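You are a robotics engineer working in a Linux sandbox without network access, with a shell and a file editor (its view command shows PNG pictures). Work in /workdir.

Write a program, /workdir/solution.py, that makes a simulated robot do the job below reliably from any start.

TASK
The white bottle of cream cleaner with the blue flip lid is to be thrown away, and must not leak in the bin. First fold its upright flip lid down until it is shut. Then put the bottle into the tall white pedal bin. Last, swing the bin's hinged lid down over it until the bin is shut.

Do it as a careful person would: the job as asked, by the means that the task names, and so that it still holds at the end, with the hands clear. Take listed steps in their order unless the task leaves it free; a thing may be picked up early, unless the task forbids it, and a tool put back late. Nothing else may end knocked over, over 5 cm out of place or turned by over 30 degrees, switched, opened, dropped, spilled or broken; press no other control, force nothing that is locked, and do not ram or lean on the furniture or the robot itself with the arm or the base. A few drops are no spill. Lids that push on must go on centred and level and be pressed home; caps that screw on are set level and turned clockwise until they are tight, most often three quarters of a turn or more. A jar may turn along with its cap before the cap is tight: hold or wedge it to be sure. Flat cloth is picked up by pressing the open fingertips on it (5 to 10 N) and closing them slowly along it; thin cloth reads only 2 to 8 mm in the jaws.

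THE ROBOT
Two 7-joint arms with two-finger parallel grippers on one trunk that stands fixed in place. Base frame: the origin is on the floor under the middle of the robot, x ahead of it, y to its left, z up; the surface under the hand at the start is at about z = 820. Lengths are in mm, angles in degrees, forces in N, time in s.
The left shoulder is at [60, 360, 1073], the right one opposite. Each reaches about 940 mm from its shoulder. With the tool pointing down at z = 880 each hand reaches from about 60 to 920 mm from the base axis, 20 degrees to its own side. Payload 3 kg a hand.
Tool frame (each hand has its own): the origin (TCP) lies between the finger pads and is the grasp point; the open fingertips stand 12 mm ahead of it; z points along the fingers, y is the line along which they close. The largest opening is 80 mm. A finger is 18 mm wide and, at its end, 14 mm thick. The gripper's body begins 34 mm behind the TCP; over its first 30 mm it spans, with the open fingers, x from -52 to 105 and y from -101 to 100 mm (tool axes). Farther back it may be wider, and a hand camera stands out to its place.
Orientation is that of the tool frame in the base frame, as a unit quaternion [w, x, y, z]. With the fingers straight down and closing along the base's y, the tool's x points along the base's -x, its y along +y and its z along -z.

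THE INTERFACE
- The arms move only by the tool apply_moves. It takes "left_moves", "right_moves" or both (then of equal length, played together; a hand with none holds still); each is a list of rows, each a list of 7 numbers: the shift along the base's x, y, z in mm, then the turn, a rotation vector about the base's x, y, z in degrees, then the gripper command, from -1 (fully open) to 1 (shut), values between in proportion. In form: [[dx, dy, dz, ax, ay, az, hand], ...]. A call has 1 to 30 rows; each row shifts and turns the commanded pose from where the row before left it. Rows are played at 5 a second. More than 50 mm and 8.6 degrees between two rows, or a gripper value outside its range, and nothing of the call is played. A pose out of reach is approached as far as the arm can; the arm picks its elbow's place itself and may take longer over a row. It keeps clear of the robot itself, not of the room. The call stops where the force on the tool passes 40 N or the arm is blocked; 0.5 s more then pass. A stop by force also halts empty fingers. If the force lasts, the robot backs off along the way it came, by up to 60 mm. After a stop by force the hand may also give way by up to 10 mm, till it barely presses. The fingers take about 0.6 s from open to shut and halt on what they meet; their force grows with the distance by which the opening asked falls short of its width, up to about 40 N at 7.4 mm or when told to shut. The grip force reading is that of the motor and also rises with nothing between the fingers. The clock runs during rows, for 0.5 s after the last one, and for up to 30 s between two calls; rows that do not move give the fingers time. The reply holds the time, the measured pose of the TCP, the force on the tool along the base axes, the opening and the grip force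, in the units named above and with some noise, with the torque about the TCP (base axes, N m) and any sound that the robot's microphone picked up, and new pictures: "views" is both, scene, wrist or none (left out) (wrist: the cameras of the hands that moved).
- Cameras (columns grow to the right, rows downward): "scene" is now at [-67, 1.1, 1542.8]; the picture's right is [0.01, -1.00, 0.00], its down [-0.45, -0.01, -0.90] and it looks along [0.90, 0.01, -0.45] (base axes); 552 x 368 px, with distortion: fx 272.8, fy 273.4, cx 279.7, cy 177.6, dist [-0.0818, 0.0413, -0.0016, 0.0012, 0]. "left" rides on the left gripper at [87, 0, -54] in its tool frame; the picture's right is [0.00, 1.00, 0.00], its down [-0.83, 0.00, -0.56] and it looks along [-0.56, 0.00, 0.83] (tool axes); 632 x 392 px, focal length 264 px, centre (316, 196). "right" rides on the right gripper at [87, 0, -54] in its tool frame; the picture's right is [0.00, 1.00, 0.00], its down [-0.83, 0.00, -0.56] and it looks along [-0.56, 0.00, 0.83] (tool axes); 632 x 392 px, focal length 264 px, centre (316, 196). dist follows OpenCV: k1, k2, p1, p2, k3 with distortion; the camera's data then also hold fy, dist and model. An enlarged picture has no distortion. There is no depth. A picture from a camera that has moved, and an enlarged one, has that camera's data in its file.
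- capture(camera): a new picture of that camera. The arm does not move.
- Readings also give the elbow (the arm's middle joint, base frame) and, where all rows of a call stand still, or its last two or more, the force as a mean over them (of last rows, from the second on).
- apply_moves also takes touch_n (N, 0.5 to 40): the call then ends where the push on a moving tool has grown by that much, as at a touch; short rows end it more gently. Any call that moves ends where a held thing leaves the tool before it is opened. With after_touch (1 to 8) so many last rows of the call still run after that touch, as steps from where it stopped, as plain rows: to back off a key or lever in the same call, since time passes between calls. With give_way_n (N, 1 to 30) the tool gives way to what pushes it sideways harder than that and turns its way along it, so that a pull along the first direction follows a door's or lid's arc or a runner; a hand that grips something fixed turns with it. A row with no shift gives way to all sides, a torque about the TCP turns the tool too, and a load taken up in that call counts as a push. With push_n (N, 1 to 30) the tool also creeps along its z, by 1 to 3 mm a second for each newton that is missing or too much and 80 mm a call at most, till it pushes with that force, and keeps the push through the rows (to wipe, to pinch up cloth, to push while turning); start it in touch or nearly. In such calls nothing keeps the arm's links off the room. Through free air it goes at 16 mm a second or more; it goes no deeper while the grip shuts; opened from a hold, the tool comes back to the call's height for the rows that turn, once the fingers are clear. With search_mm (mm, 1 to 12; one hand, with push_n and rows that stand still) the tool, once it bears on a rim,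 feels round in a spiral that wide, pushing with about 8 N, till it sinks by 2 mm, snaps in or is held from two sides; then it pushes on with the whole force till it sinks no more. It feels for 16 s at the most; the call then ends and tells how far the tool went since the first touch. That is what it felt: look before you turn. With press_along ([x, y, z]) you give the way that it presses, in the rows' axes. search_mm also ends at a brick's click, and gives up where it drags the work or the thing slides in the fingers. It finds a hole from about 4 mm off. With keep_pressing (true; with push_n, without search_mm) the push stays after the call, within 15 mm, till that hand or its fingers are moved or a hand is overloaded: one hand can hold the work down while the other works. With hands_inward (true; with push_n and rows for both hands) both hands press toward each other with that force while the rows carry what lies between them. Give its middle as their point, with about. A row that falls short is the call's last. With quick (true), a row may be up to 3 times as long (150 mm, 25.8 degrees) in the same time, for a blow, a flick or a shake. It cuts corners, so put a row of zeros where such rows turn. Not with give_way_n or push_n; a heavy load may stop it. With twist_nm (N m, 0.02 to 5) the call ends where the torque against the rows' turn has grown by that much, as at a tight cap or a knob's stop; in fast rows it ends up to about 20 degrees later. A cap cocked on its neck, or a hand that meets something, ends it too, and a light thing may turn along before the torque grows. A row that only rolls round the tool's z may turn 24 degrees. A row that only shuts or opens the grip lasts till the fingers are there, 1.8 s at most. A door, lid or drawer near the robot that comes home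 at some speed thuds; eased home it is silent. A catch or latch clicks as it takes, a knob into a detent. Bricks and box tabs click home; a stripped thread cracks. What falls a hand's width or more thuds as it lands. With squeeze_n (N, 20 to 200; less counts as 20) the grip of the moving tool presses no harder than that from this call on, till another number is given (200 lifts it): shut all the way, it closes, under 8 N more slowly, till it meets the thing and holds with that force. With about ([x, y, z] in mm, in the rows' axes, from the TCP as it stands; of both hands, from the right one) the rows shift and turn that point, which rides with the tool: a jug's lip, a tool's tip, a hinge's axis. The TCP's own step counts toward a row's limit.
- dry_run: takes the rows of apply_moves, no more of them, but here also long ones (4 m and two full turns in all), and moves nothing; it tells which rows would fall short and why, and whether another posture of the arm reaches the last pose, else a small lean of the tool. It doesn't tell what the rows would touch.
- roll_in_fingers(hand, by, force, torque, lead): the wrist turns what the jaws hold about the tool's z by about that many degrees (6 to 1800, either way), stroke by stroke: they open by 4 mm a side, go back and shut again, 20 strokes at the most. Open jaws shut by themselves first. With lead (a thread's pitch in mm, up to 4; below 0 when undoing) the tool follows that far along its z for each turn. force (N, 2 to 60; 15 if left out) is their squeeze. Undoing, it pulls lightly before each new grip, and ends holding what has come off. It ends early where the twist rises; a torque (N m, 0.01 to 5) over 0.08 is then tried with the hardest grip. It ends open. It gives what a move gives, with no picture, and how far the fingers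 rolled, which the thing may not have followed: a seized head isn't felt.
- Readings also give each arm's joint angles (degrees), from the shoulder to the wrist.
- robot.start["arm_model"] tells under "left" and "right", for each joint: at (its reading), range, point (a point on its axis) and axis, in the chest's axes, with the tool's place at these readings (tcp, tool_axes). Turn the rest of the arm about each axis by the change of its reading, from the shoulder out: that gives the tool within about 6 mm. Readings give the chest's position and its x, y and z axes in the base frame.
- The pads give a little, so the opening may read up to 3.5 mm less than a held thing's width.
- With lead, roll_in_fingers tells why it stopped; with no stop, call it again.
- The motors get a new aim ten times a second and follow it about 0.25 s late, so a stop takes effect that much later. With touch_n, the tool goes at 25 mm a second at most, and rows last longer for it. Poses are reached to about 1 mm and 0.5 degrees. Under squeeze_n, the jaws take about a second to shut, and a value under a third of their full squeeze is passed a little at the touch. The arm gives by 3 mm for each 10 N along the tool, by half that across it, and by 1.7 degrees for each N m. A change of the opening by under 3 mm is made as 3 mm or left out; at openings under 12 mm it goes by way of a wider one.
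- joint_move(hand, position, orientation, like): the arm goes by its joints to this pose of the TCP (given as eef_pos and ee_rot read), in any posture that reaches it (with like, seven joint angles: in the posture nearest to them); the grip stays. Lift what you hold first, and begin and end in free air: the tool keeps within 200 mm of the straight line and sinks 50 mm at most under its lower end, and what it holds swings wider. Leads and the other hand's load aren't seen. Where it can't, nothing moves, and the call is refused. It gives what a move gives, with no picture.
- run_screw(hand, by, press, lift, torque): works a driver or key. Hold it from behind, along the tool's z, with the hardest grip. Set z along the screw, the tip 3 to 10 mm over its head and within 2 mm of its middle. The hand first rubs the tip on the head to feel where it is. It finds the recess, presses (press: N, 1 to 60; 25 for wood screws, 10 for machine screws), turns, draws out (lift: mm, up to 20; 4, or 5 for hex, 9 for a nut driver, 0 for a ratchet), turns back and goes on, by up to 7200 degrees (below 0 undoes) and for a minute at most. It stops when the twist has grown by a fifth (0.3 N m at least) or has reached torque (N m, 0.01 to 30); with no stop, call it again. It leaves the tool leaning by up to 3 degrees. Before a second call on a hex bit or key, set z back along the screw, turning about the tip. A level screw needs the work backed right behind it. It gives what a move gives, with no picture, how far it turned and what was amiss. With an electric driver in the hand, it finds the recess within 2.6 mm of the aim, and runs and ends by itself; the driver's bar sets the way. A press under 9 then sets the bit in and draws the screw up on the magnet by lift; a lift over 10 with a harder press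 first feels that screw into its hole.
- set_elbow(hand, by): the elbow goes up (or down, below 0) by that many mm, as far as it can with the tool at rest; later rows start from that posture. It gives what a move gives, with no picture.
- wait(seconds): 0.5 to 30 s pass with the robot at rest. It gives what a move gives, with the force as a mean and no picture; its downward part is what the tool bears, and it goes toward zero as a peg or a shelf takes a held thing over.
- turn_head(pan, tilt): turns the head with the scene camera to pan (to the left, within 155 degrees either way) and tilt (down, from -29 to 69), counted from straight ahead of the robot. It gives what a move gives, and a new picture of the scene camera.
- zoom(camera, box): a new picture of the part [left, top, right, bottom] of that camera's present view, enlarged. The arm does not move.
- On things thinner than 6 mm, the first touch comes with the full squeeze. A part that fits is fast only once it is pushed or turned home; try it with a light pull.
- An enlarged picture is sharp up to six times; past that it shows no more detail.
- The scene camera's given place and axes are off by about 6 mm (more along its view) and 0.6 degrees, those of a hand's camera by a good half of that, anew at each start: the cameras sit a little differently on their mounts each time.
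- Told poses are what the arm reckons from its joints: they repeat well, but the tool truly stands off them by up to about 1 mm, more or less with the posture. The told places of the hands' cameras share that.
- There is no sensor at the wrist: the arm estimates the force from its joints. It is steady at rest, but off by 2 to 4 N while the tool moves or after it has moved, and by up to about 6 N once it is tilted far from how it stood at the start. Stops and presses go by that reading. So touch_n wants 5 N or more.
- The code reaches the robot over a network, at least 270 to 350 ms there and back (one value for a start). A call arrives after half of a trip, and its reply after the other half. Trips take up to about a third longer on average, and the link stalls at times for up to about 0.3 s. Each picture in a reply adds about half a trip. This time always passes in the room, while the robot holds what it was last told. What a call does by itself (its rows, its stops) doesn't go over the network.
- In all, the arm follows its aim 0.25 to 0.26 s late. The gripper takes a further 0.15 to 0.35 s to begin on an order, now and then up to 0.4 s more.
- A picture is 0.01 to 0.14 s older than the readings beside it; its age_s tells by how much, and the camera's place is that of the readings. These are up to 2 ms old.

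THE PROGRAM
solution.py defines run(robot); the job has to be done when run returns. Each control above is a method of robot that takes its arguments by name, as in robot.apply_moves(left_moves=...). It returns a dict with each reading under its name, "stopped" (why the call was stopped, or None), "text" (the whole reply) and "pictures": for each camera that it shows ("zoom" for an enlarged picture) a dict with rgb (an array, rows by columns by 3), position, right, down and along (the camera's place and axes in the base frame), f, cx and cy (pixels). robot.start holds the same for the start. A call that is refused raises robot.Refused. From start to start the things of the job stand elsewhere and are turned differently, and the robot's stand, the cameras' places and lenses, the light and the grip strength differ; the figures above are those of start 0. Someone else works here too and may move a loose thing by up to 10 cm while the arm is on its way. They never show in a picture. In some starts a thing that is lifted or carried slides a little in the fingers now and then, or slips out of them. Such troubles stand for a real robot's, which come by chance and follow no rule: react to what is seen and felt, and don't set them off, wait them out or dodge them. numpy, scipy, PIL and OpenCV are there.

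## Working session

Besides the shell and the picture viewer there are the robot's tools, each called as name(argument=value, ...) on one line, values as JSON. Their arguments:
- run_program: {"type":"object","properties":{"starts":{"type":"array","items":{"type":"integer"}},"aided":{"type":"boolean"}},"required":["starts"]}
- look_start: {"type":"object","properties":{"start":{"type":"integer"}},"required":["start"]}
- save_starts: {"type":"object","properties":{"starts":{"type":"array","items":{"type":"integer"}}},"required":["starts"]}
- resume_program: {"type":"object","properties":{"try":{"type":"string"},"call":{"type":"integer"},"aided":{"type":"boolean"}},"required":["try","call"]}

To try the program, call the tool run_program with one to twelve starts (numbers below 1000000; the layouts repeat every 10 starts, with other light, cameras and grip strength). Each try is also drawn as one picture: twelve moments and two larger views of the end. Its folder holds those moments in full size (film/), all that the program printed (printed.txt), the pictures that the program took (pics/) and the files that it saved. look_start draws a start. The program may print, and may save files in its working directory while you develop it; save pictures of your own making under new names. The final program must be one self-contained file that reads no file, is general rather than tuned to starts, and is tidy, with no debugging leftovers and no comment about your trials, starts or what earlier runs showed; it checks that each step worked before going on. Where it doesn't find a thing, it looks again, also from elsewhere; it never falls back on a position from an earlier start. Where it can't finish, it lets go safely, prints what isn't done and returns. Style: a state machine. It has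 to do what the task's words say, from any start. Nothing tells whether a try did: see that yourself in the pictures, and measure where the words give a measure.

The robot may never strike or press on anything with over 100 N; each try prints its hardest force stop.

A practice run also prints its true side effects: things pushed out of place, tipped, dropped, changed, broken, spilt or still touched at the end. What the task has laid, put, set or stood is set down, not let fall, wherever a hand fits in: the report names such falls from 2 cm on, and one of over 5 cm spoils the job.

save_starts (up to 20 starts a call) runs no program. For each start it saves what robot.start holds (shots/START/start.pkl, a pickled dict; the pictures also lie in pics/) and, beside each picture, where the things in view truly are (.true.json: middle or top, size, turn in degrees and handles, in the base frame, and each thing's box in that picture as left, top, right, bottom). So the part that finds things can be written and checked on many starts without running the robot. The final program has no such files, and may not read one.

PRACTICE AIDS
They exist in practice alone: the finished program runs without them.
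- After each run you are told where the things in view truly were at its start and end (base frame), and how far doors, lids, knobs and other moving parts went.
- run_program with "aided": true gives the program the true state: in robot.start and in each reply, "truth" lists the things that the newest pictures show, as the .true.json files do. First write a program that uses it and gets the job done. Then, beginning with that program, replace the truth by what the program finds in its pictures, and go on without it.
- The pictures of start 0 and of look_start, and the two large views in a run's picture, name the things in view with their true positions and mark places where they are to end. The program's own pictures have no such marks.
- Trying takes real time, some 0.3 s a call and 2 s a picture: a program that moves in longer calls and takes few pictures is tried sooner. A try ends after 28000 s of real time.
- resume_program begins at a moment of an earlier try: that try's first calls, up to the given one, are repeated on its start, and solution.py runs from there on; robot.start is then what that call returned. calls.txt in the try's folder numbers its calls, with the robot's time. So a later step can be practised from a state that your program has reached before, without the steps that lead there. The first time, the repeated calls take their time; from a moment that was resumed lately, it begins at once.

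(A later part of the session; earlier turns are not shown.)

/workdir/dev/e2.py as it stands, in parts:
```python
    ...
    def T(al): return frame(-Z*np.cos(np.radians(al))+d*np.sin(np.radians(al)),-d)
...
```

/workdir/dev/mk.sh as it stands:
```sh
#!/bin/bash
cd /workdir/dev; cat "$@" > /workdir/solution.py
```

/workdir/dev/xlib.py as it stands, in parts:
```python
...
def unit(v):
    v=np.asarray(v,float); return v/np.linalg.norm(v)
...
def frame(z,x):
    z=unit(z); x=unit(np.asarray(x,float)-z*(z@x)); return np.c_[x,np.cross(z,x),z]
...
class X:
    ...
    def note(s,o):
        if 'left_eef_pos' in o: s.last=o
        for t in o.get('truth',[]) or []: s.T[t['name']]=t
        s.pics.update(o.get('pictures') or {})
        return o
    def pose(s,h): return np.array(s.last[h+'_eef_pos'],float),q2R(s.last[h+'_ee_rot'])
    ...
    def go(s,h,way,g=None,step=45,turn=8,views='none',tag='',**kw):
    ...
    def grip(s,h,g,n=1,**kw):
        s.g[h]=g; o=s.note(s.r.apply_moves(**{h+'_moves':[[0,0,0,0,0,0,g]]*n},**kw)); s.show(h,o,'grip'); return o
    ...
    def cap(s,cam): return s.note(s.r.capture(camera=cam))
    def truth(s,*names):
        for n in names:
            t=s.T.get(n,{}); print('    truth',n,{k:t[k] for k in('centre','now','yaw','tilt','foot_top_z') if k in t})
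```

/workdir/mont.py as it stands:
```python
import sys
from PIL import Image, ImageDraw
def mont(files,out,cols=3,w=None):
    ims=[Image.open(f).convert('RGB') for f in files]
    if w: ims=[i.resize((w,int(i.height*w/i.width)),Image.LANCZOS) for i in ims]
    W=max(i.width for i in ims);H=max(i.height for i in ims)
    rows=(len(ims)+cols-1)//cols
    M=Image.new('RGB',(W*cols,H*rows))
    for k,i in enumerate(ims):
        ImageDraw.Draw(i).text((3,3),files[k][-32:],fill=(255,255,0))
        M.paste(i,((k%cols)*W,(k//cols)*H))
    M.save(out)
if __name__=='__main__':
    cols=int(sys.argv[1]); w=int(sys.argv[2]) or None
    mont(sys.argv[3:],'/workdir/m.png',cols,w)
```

resume_program(try="003_start2", call=18, aided=true)

```text
start 2: the program ran to its end; ended at 53 s after 10 calls; force stops 0; side effects: none; picture: runs/005_start2/film.png
truly, at the start (base frame, mm): cream cleaner flip lid middle [420.0, -313.0, 1046.0], turned to 100.0 degrees (shut 0.0, open 150.0); cream cleaner middle [429.0, -287.0, 923.0], turned 161.0 degrees; pedal bin middle [500.0, 140.0, 992.0], turned -90.0 degrees; pedal bin lid middle [648.0, 140.0, 1294.0], turned to 94.0 degrees (shut 0.0, open 94.0); spice jar middle [875.0, 253.0, 1620.0], turned -82.0 degrees; kettle lid middle [881.0, 545.0, 1035.0], turned to -0.0 degrees (shut 0.0, open 82.0)
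truly, at the end (base frame, mm): cream cleaner flip lid middle [343.0, -510.0, 828.0], turned to 80.8 degrees (shut 0.0, open 150.0); cream cleaner middle [392.0, -395.0, 845.0], turned 157.0 degrees; pedal bin middle [500.0, 140.0, 992.0], turned -90.0 degrees; pedal bin lid middle [648.0, 140.0, 1294.0], turned to 94.0 degrees (shut 0.0, open 94.0); pedal middle [350.0, 140.0, 859.0], turned to -0.0 degrees (shut 0.0, open 6.0); teaspoon middle [610.0, 320.0, 827.0], turned -10.0 degrees; rice cooker heat dial middle [753.0, 200.0, 872.0], turned to 210.0 degrees (shut 210.0, open 0.0); kitchen scale middle [660.0, -100.0, 829.0], turned -90.0 degrees; mug middle [610.0, 430.0, 867.0], turned -140.0 degrees; rice cooker lid middle [883.0, 200.0, 1035.0], turned -90.0 degrees; rice cooker middle [883.0, 200.0, 915.0], turned -90.0 degrees; measuring jug middle [400.0, 505.0, 892.0], turned -90.0 degrees; spice jar middle [875.0, 253.0, 1620.0], turned -82.0 degrees; kettle lid middle [881.0, 545.0, 1035.0], turned to -0.0 degrees (shut 0.0, open 82.0)
truly, parts that move: cream cleaner flip lid turns from 0 (shut) to 150 (open) degrees: 100 at the start, -0 to 100 on the way, 80.8 at the end; pedal bin lid turns from 0 (shut) to 94 (open) degrees: 94 at the start, 94 to 94 on the way, 94 at the end; kettle lid turns from 0 (shut) to 82 (open) degrees: -0 at the start, -0 to -0 on the way, -0 at the end; kitchen scale tare button slides from 0 (shut) to 2 (open) mm: -0 at the start, -0 to -0 on the way, -0 at the end; pedal turns from 0 (shut) to 6 (open) degrees: -0 at the start, -0 to -0 on the way, -0 at the end; rice cooker heat dial turns from 210 (shut) to 0 (open) degrees: 210 at the start, 210 to 210 on the way, 210 at the end
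[28.3]  right p [ 428.8 -287.1 1018.2] err [-0.2 -0.1  0.2] F [0.4, -0.5, -0.1] w 80.0 0.0 q [1, -27, 10, 154, 6, 53, 27] |  []
[30.1] grip right p [ 428.8 -287.  1018.2] err None F [0.8, -0.2, -0.5] w 39.5 27.0 q [1, -27, 10, 154, 6, 53, 27] |  []
[31.7] grip right p [ 428.8 -287.  1018.2] err None F [0.8, -0.1, -0.4] w 39.5 27.0 q [1, -27, 10, 154, 6, 53, 27] |  []
[33.5]  right p [ 428.8 -287.1 1059.6] err [-0.2 -0.1 -0.4] F [0.3, -0.5, -5.6] w 39.5 27.3 q [1, -30, 9, 150, 6, 60, 27] |  []
[36.0]  right p [ 407.4 -229.9 1300.3] err [ -92.6 -369.9  -99.7] F [2.1, -1.3, 0.5] w 0.0 20.3 q [6, -31, 10, 115, 5, 96, 19] | stopped in row 9 (right hand): the held thing left the tool; the comma ['heard: thud']
    truth cream cleaner {'centre': [427.0, -305.0, 924.0], 'yaw': 164.0, 'tilt': 12, 'foot_top_z': [818.0, 1031.0]}
[40.3]  right p [ 500.   140.3 1170.3] err [0.  0.3 0.3] F [0.0, 2.2, 1.0] w 0.0 20.3 q [27, 22, 29, 76, -11, 84, 6] |  []
    truth cream cleaner {'centre': [392.0, -395.0, 845.0], 'yaw': 157.0, 'tilt': 88, 'foot_top_z': [819.0, 872.0]}
[44.3]  right p [ 499.7  139.6 1120.2] err [-0.3 -0.4  0.2] F [1.9, 1.6, 0.9] w 0.0 20.0 q [26, 22, 28, 84, -11, 76, 6] |  []
    truth cream cleaner {'centre': [392.0, -395.0, 845.0], 'yaw': 157.0, 'tilt': 88, 'foot_top_z': [819.0, 872.0]}
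[47.2]  right p [ 499.9  138.9 1079.2] err [-0.1 -1.1 -0.8] F [0.8, 0.9, 1.7] w 0.0 20.4 q [26, 23, 28, 89, -11, 71, 7] |  []
    truth cream cleaner {'centre': [392.0, -395.0, 845.0], 'yaw': 157.0, 'tilt': 88, 'foot_top_z': [819.0, 872.0]}
[49.5]  right p [ 500.1  140.3 1050.8] err [0.1 0.3 0.8] F [2.1, 0.7, 2.0] w 0.0 20.5 q [26, 24, 28, 92, -12, 67, 7] |  []
    truth cream cleaner {'centre': [392.0, -395.0, 845.0], 'yaw': 157.0, 'tilt': 88, 'foot_top_z': [819.0, 872.0]}
[52.4]  right p [ 499.9  140.2 1009.7] err [-0.1  0.2 -0.3] F [1.3, -1.0, 1.5] w 0.0 19.6 q [26, 26, 27, 95, -13, 62, 8] |  []
    truth cream cleaner {'centre': [392.0, -395.0, 845.0], 'yaw': 157.0, 'tilt': 88, 'foot_top_z': [819.0, 872.0]}
```

View /workdir/runs/005_start2/film.png

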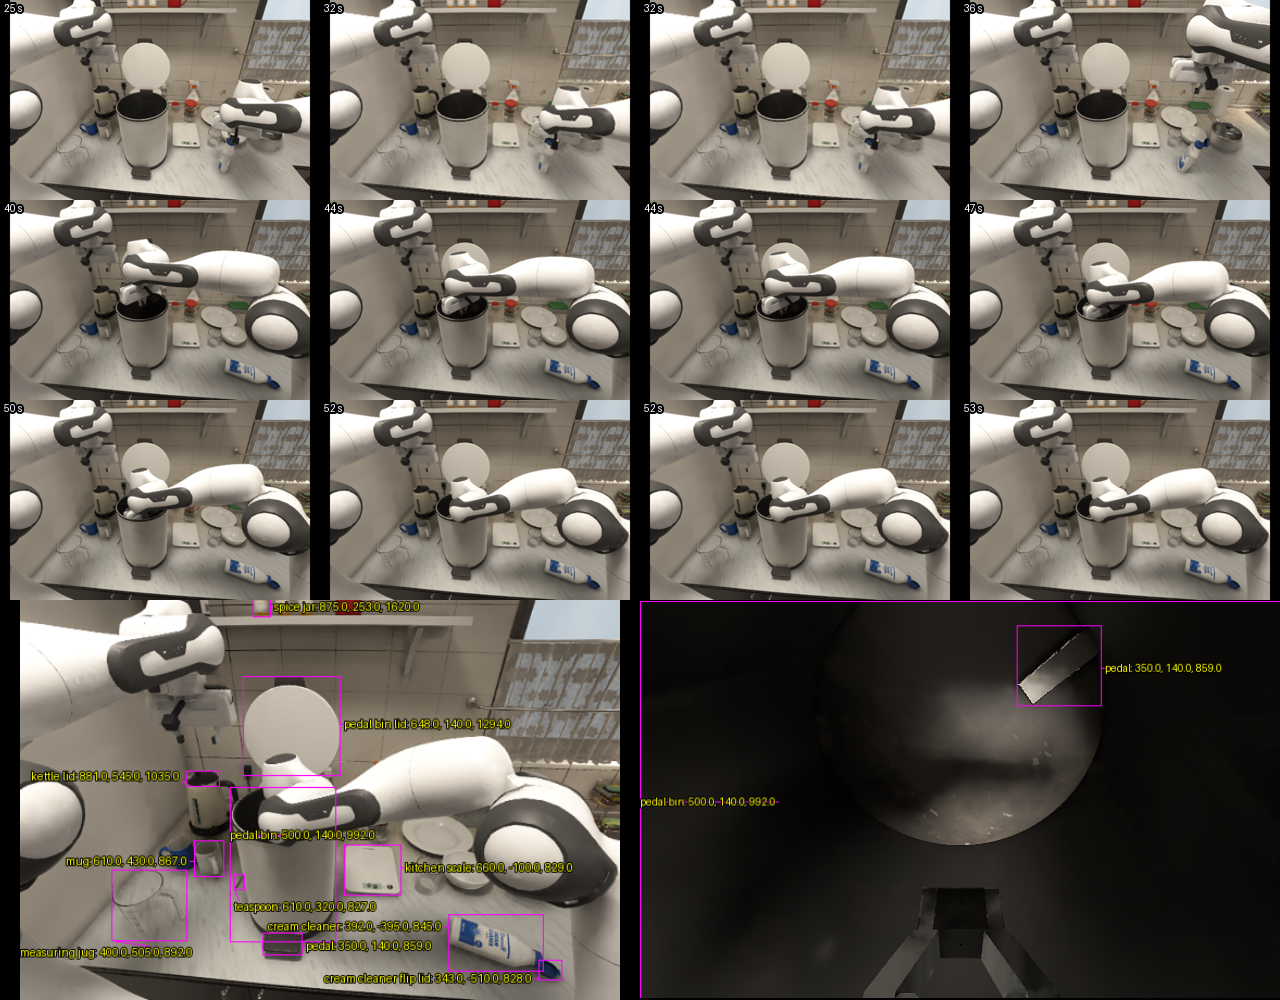

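```bash
cd /workdir; ls runs/005_start2/pics/*.png runs/004_start2/pics/*.png; python3 mont.py 3 0 runs/004_start2/pics/*_right.png  $(ls runs/005_start2/pics/*_right.png | tail -4 )
```

```text
runs/004_start2/pics/023_right.png
runs/004_start2/pics/024_right.png
runs/004_start2/pics/032_right.png
runs/004_start2/pics/032_scene.png
runs/004_start2/pics/033_right.png
runs/004_start2/pics/033_scene.png
runs/004_start2/pics/034_right.png
runs/004_start2/pics/034_scene.png
runs/005_start2/pics/024_right.png
runs/005_start2/pics/030_right.png
runs/005_start2/pics/030_scene.png
runs/005_start2/pics/031_right.png
runs/005_start2/pics/031_scene.png
runs/005_start2/pics/032_right.png
runs/005_start2/pics/032_scene.png
runs/005_start2/pics/033_right.png
runs/005_start2/pics/033_scene.png
runs/005_start2/pics/034_right.png
runs/005_start2/pics/034_scene.png
runs/005_start2/pics/035_right.png
runs/005_start2/pics/035_scene.png
```

View /workdir/m.png

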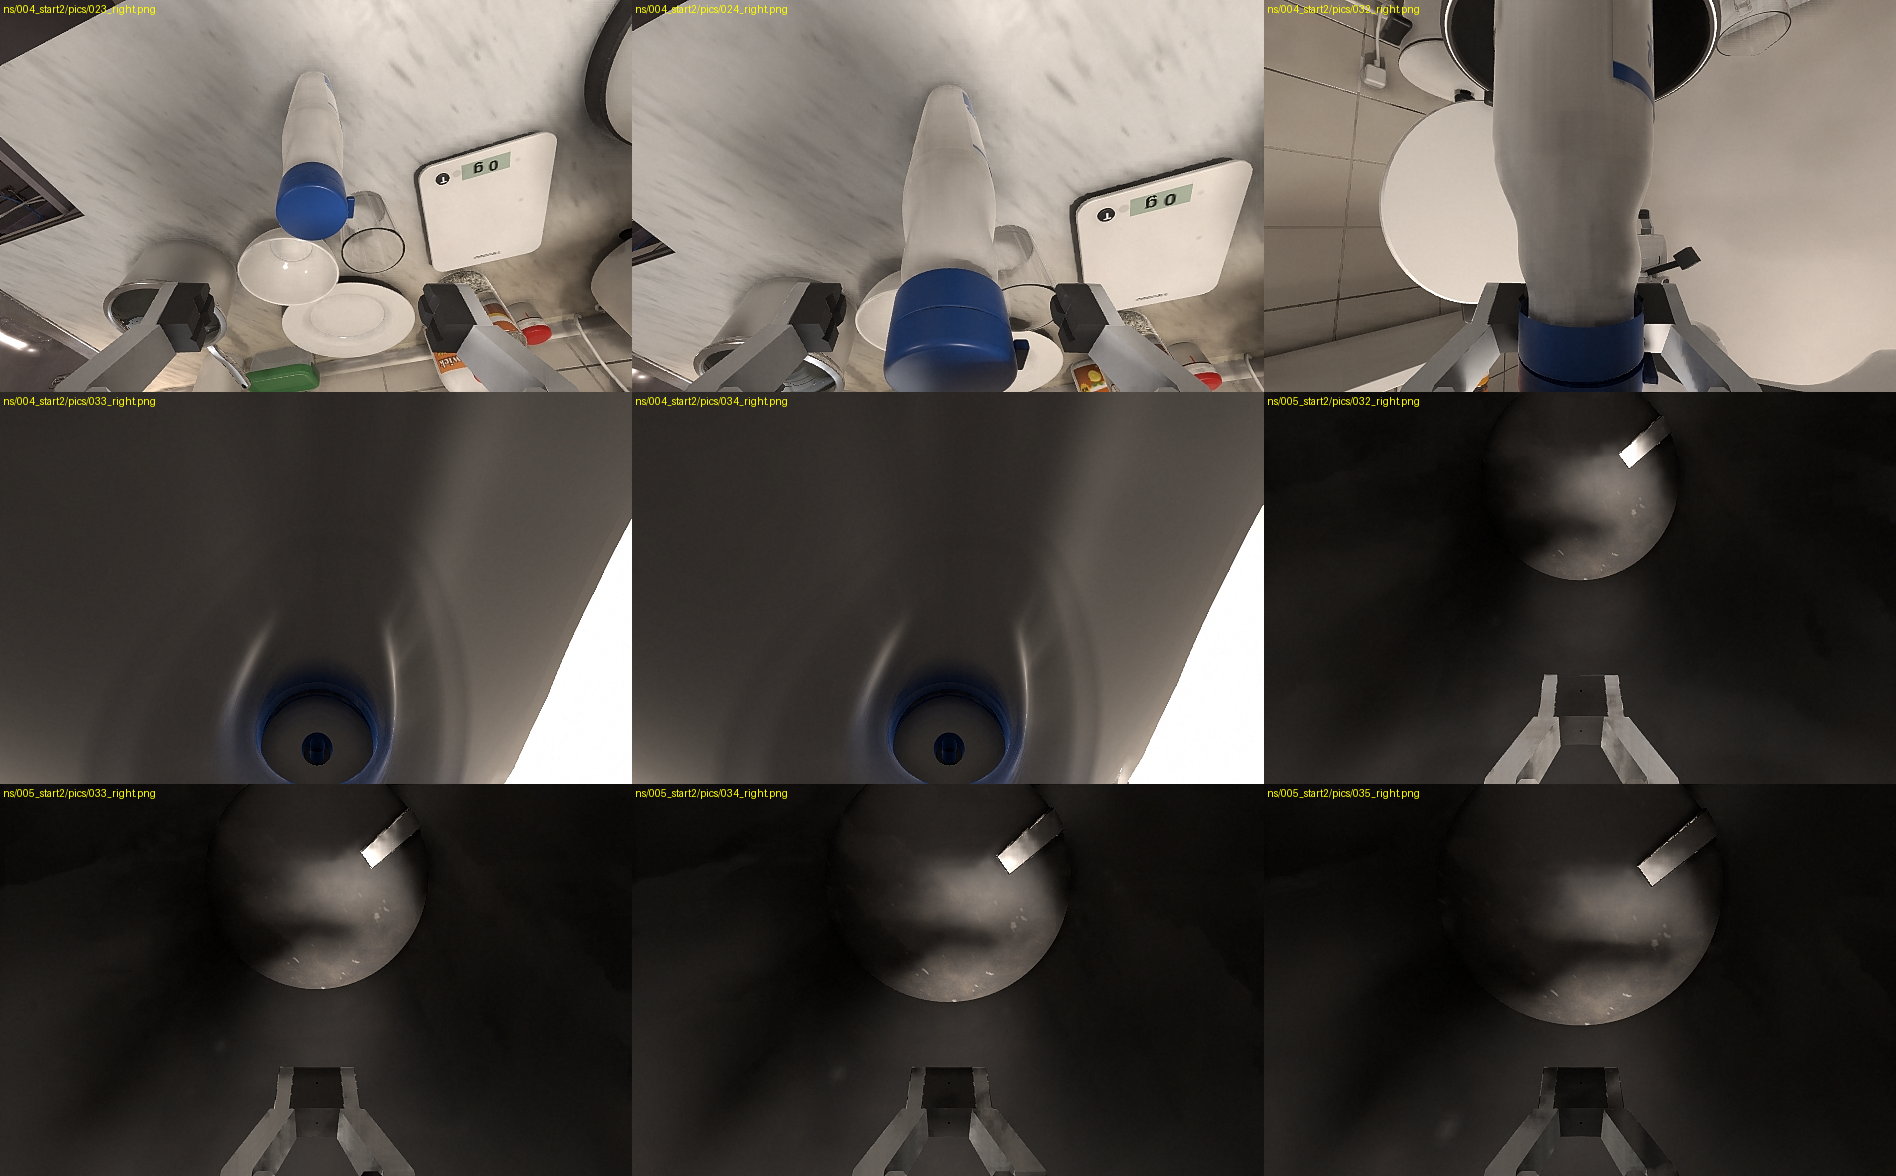

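```bash
cd /workdir/dev; cat >> xlib.py <<'E'
def bottle(x):
    fl=x.T['cream cleaner flip lid']; b=np.array(x.T['cream cleaner']['centre']); P=np.array(fl['pivot'])
    u=unit(np.cross(Z,fl['axis'])); 
    if u@(b-P)<0: u=-u
    return b*[1,1,0],u
def closelid(x,h):
    b,u=bottle(x); R=frame(-Z,[-1,0,0])
    x.go(h,[(b+[-20,0,1140],R)],views='wrist',g=1)
    b,u=bottle(x); a=np.cross(u,Z)
    if a[0]>0:a=-a
    R=frame(-Z,a); P=b-20*u+Z*1027
    def tcp(uu,zz): return P+u*(uu-14)+Z*(zz+12)
    x.go(h,[(tcp(-30,70),R),(tcp(-30,28),R)])
    x.go(h,[(tcp(*k),R) for k in [(10,28),(20,26),(30,20),(36,15),(38,6)]],step=6)
    x.go(h,[(tcp(38,50),R)])
    return b,u,R
E
cat > e3.py <<'E'
def run(robot):
    x=X(robot); h='right'
    b,u,R=closelid(x,h)
    x.go(h,[(b+Z*1090,R),(b+Z*1090,R),(b+Z*1090,R),(b+Z*1018,R)],g=-1)
    x.grip(h,1)
    for z in (1060,1110,1160,1210,1260,1200,1140,1080,1140,1200,1260,1060):
        o=x.go(h,[(b+Z*z,R)],views='wrist' if z in(1060,1260) else 'none'); 
        if z in (1060,1260): print('    rel',np.array(x.T['cream cleaner']['centre'])-x.pose(h)[0],x.T['cream cleaner']['tilt'])
        if o['stopped']: break
    x.note(robot.wait(seconds=2));x.cap('scene')
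    x.truth('cream cleaner','cream cleaner flip lid')
E
./mk.sh xlib.py e3.py
```

```text
(no output)
```

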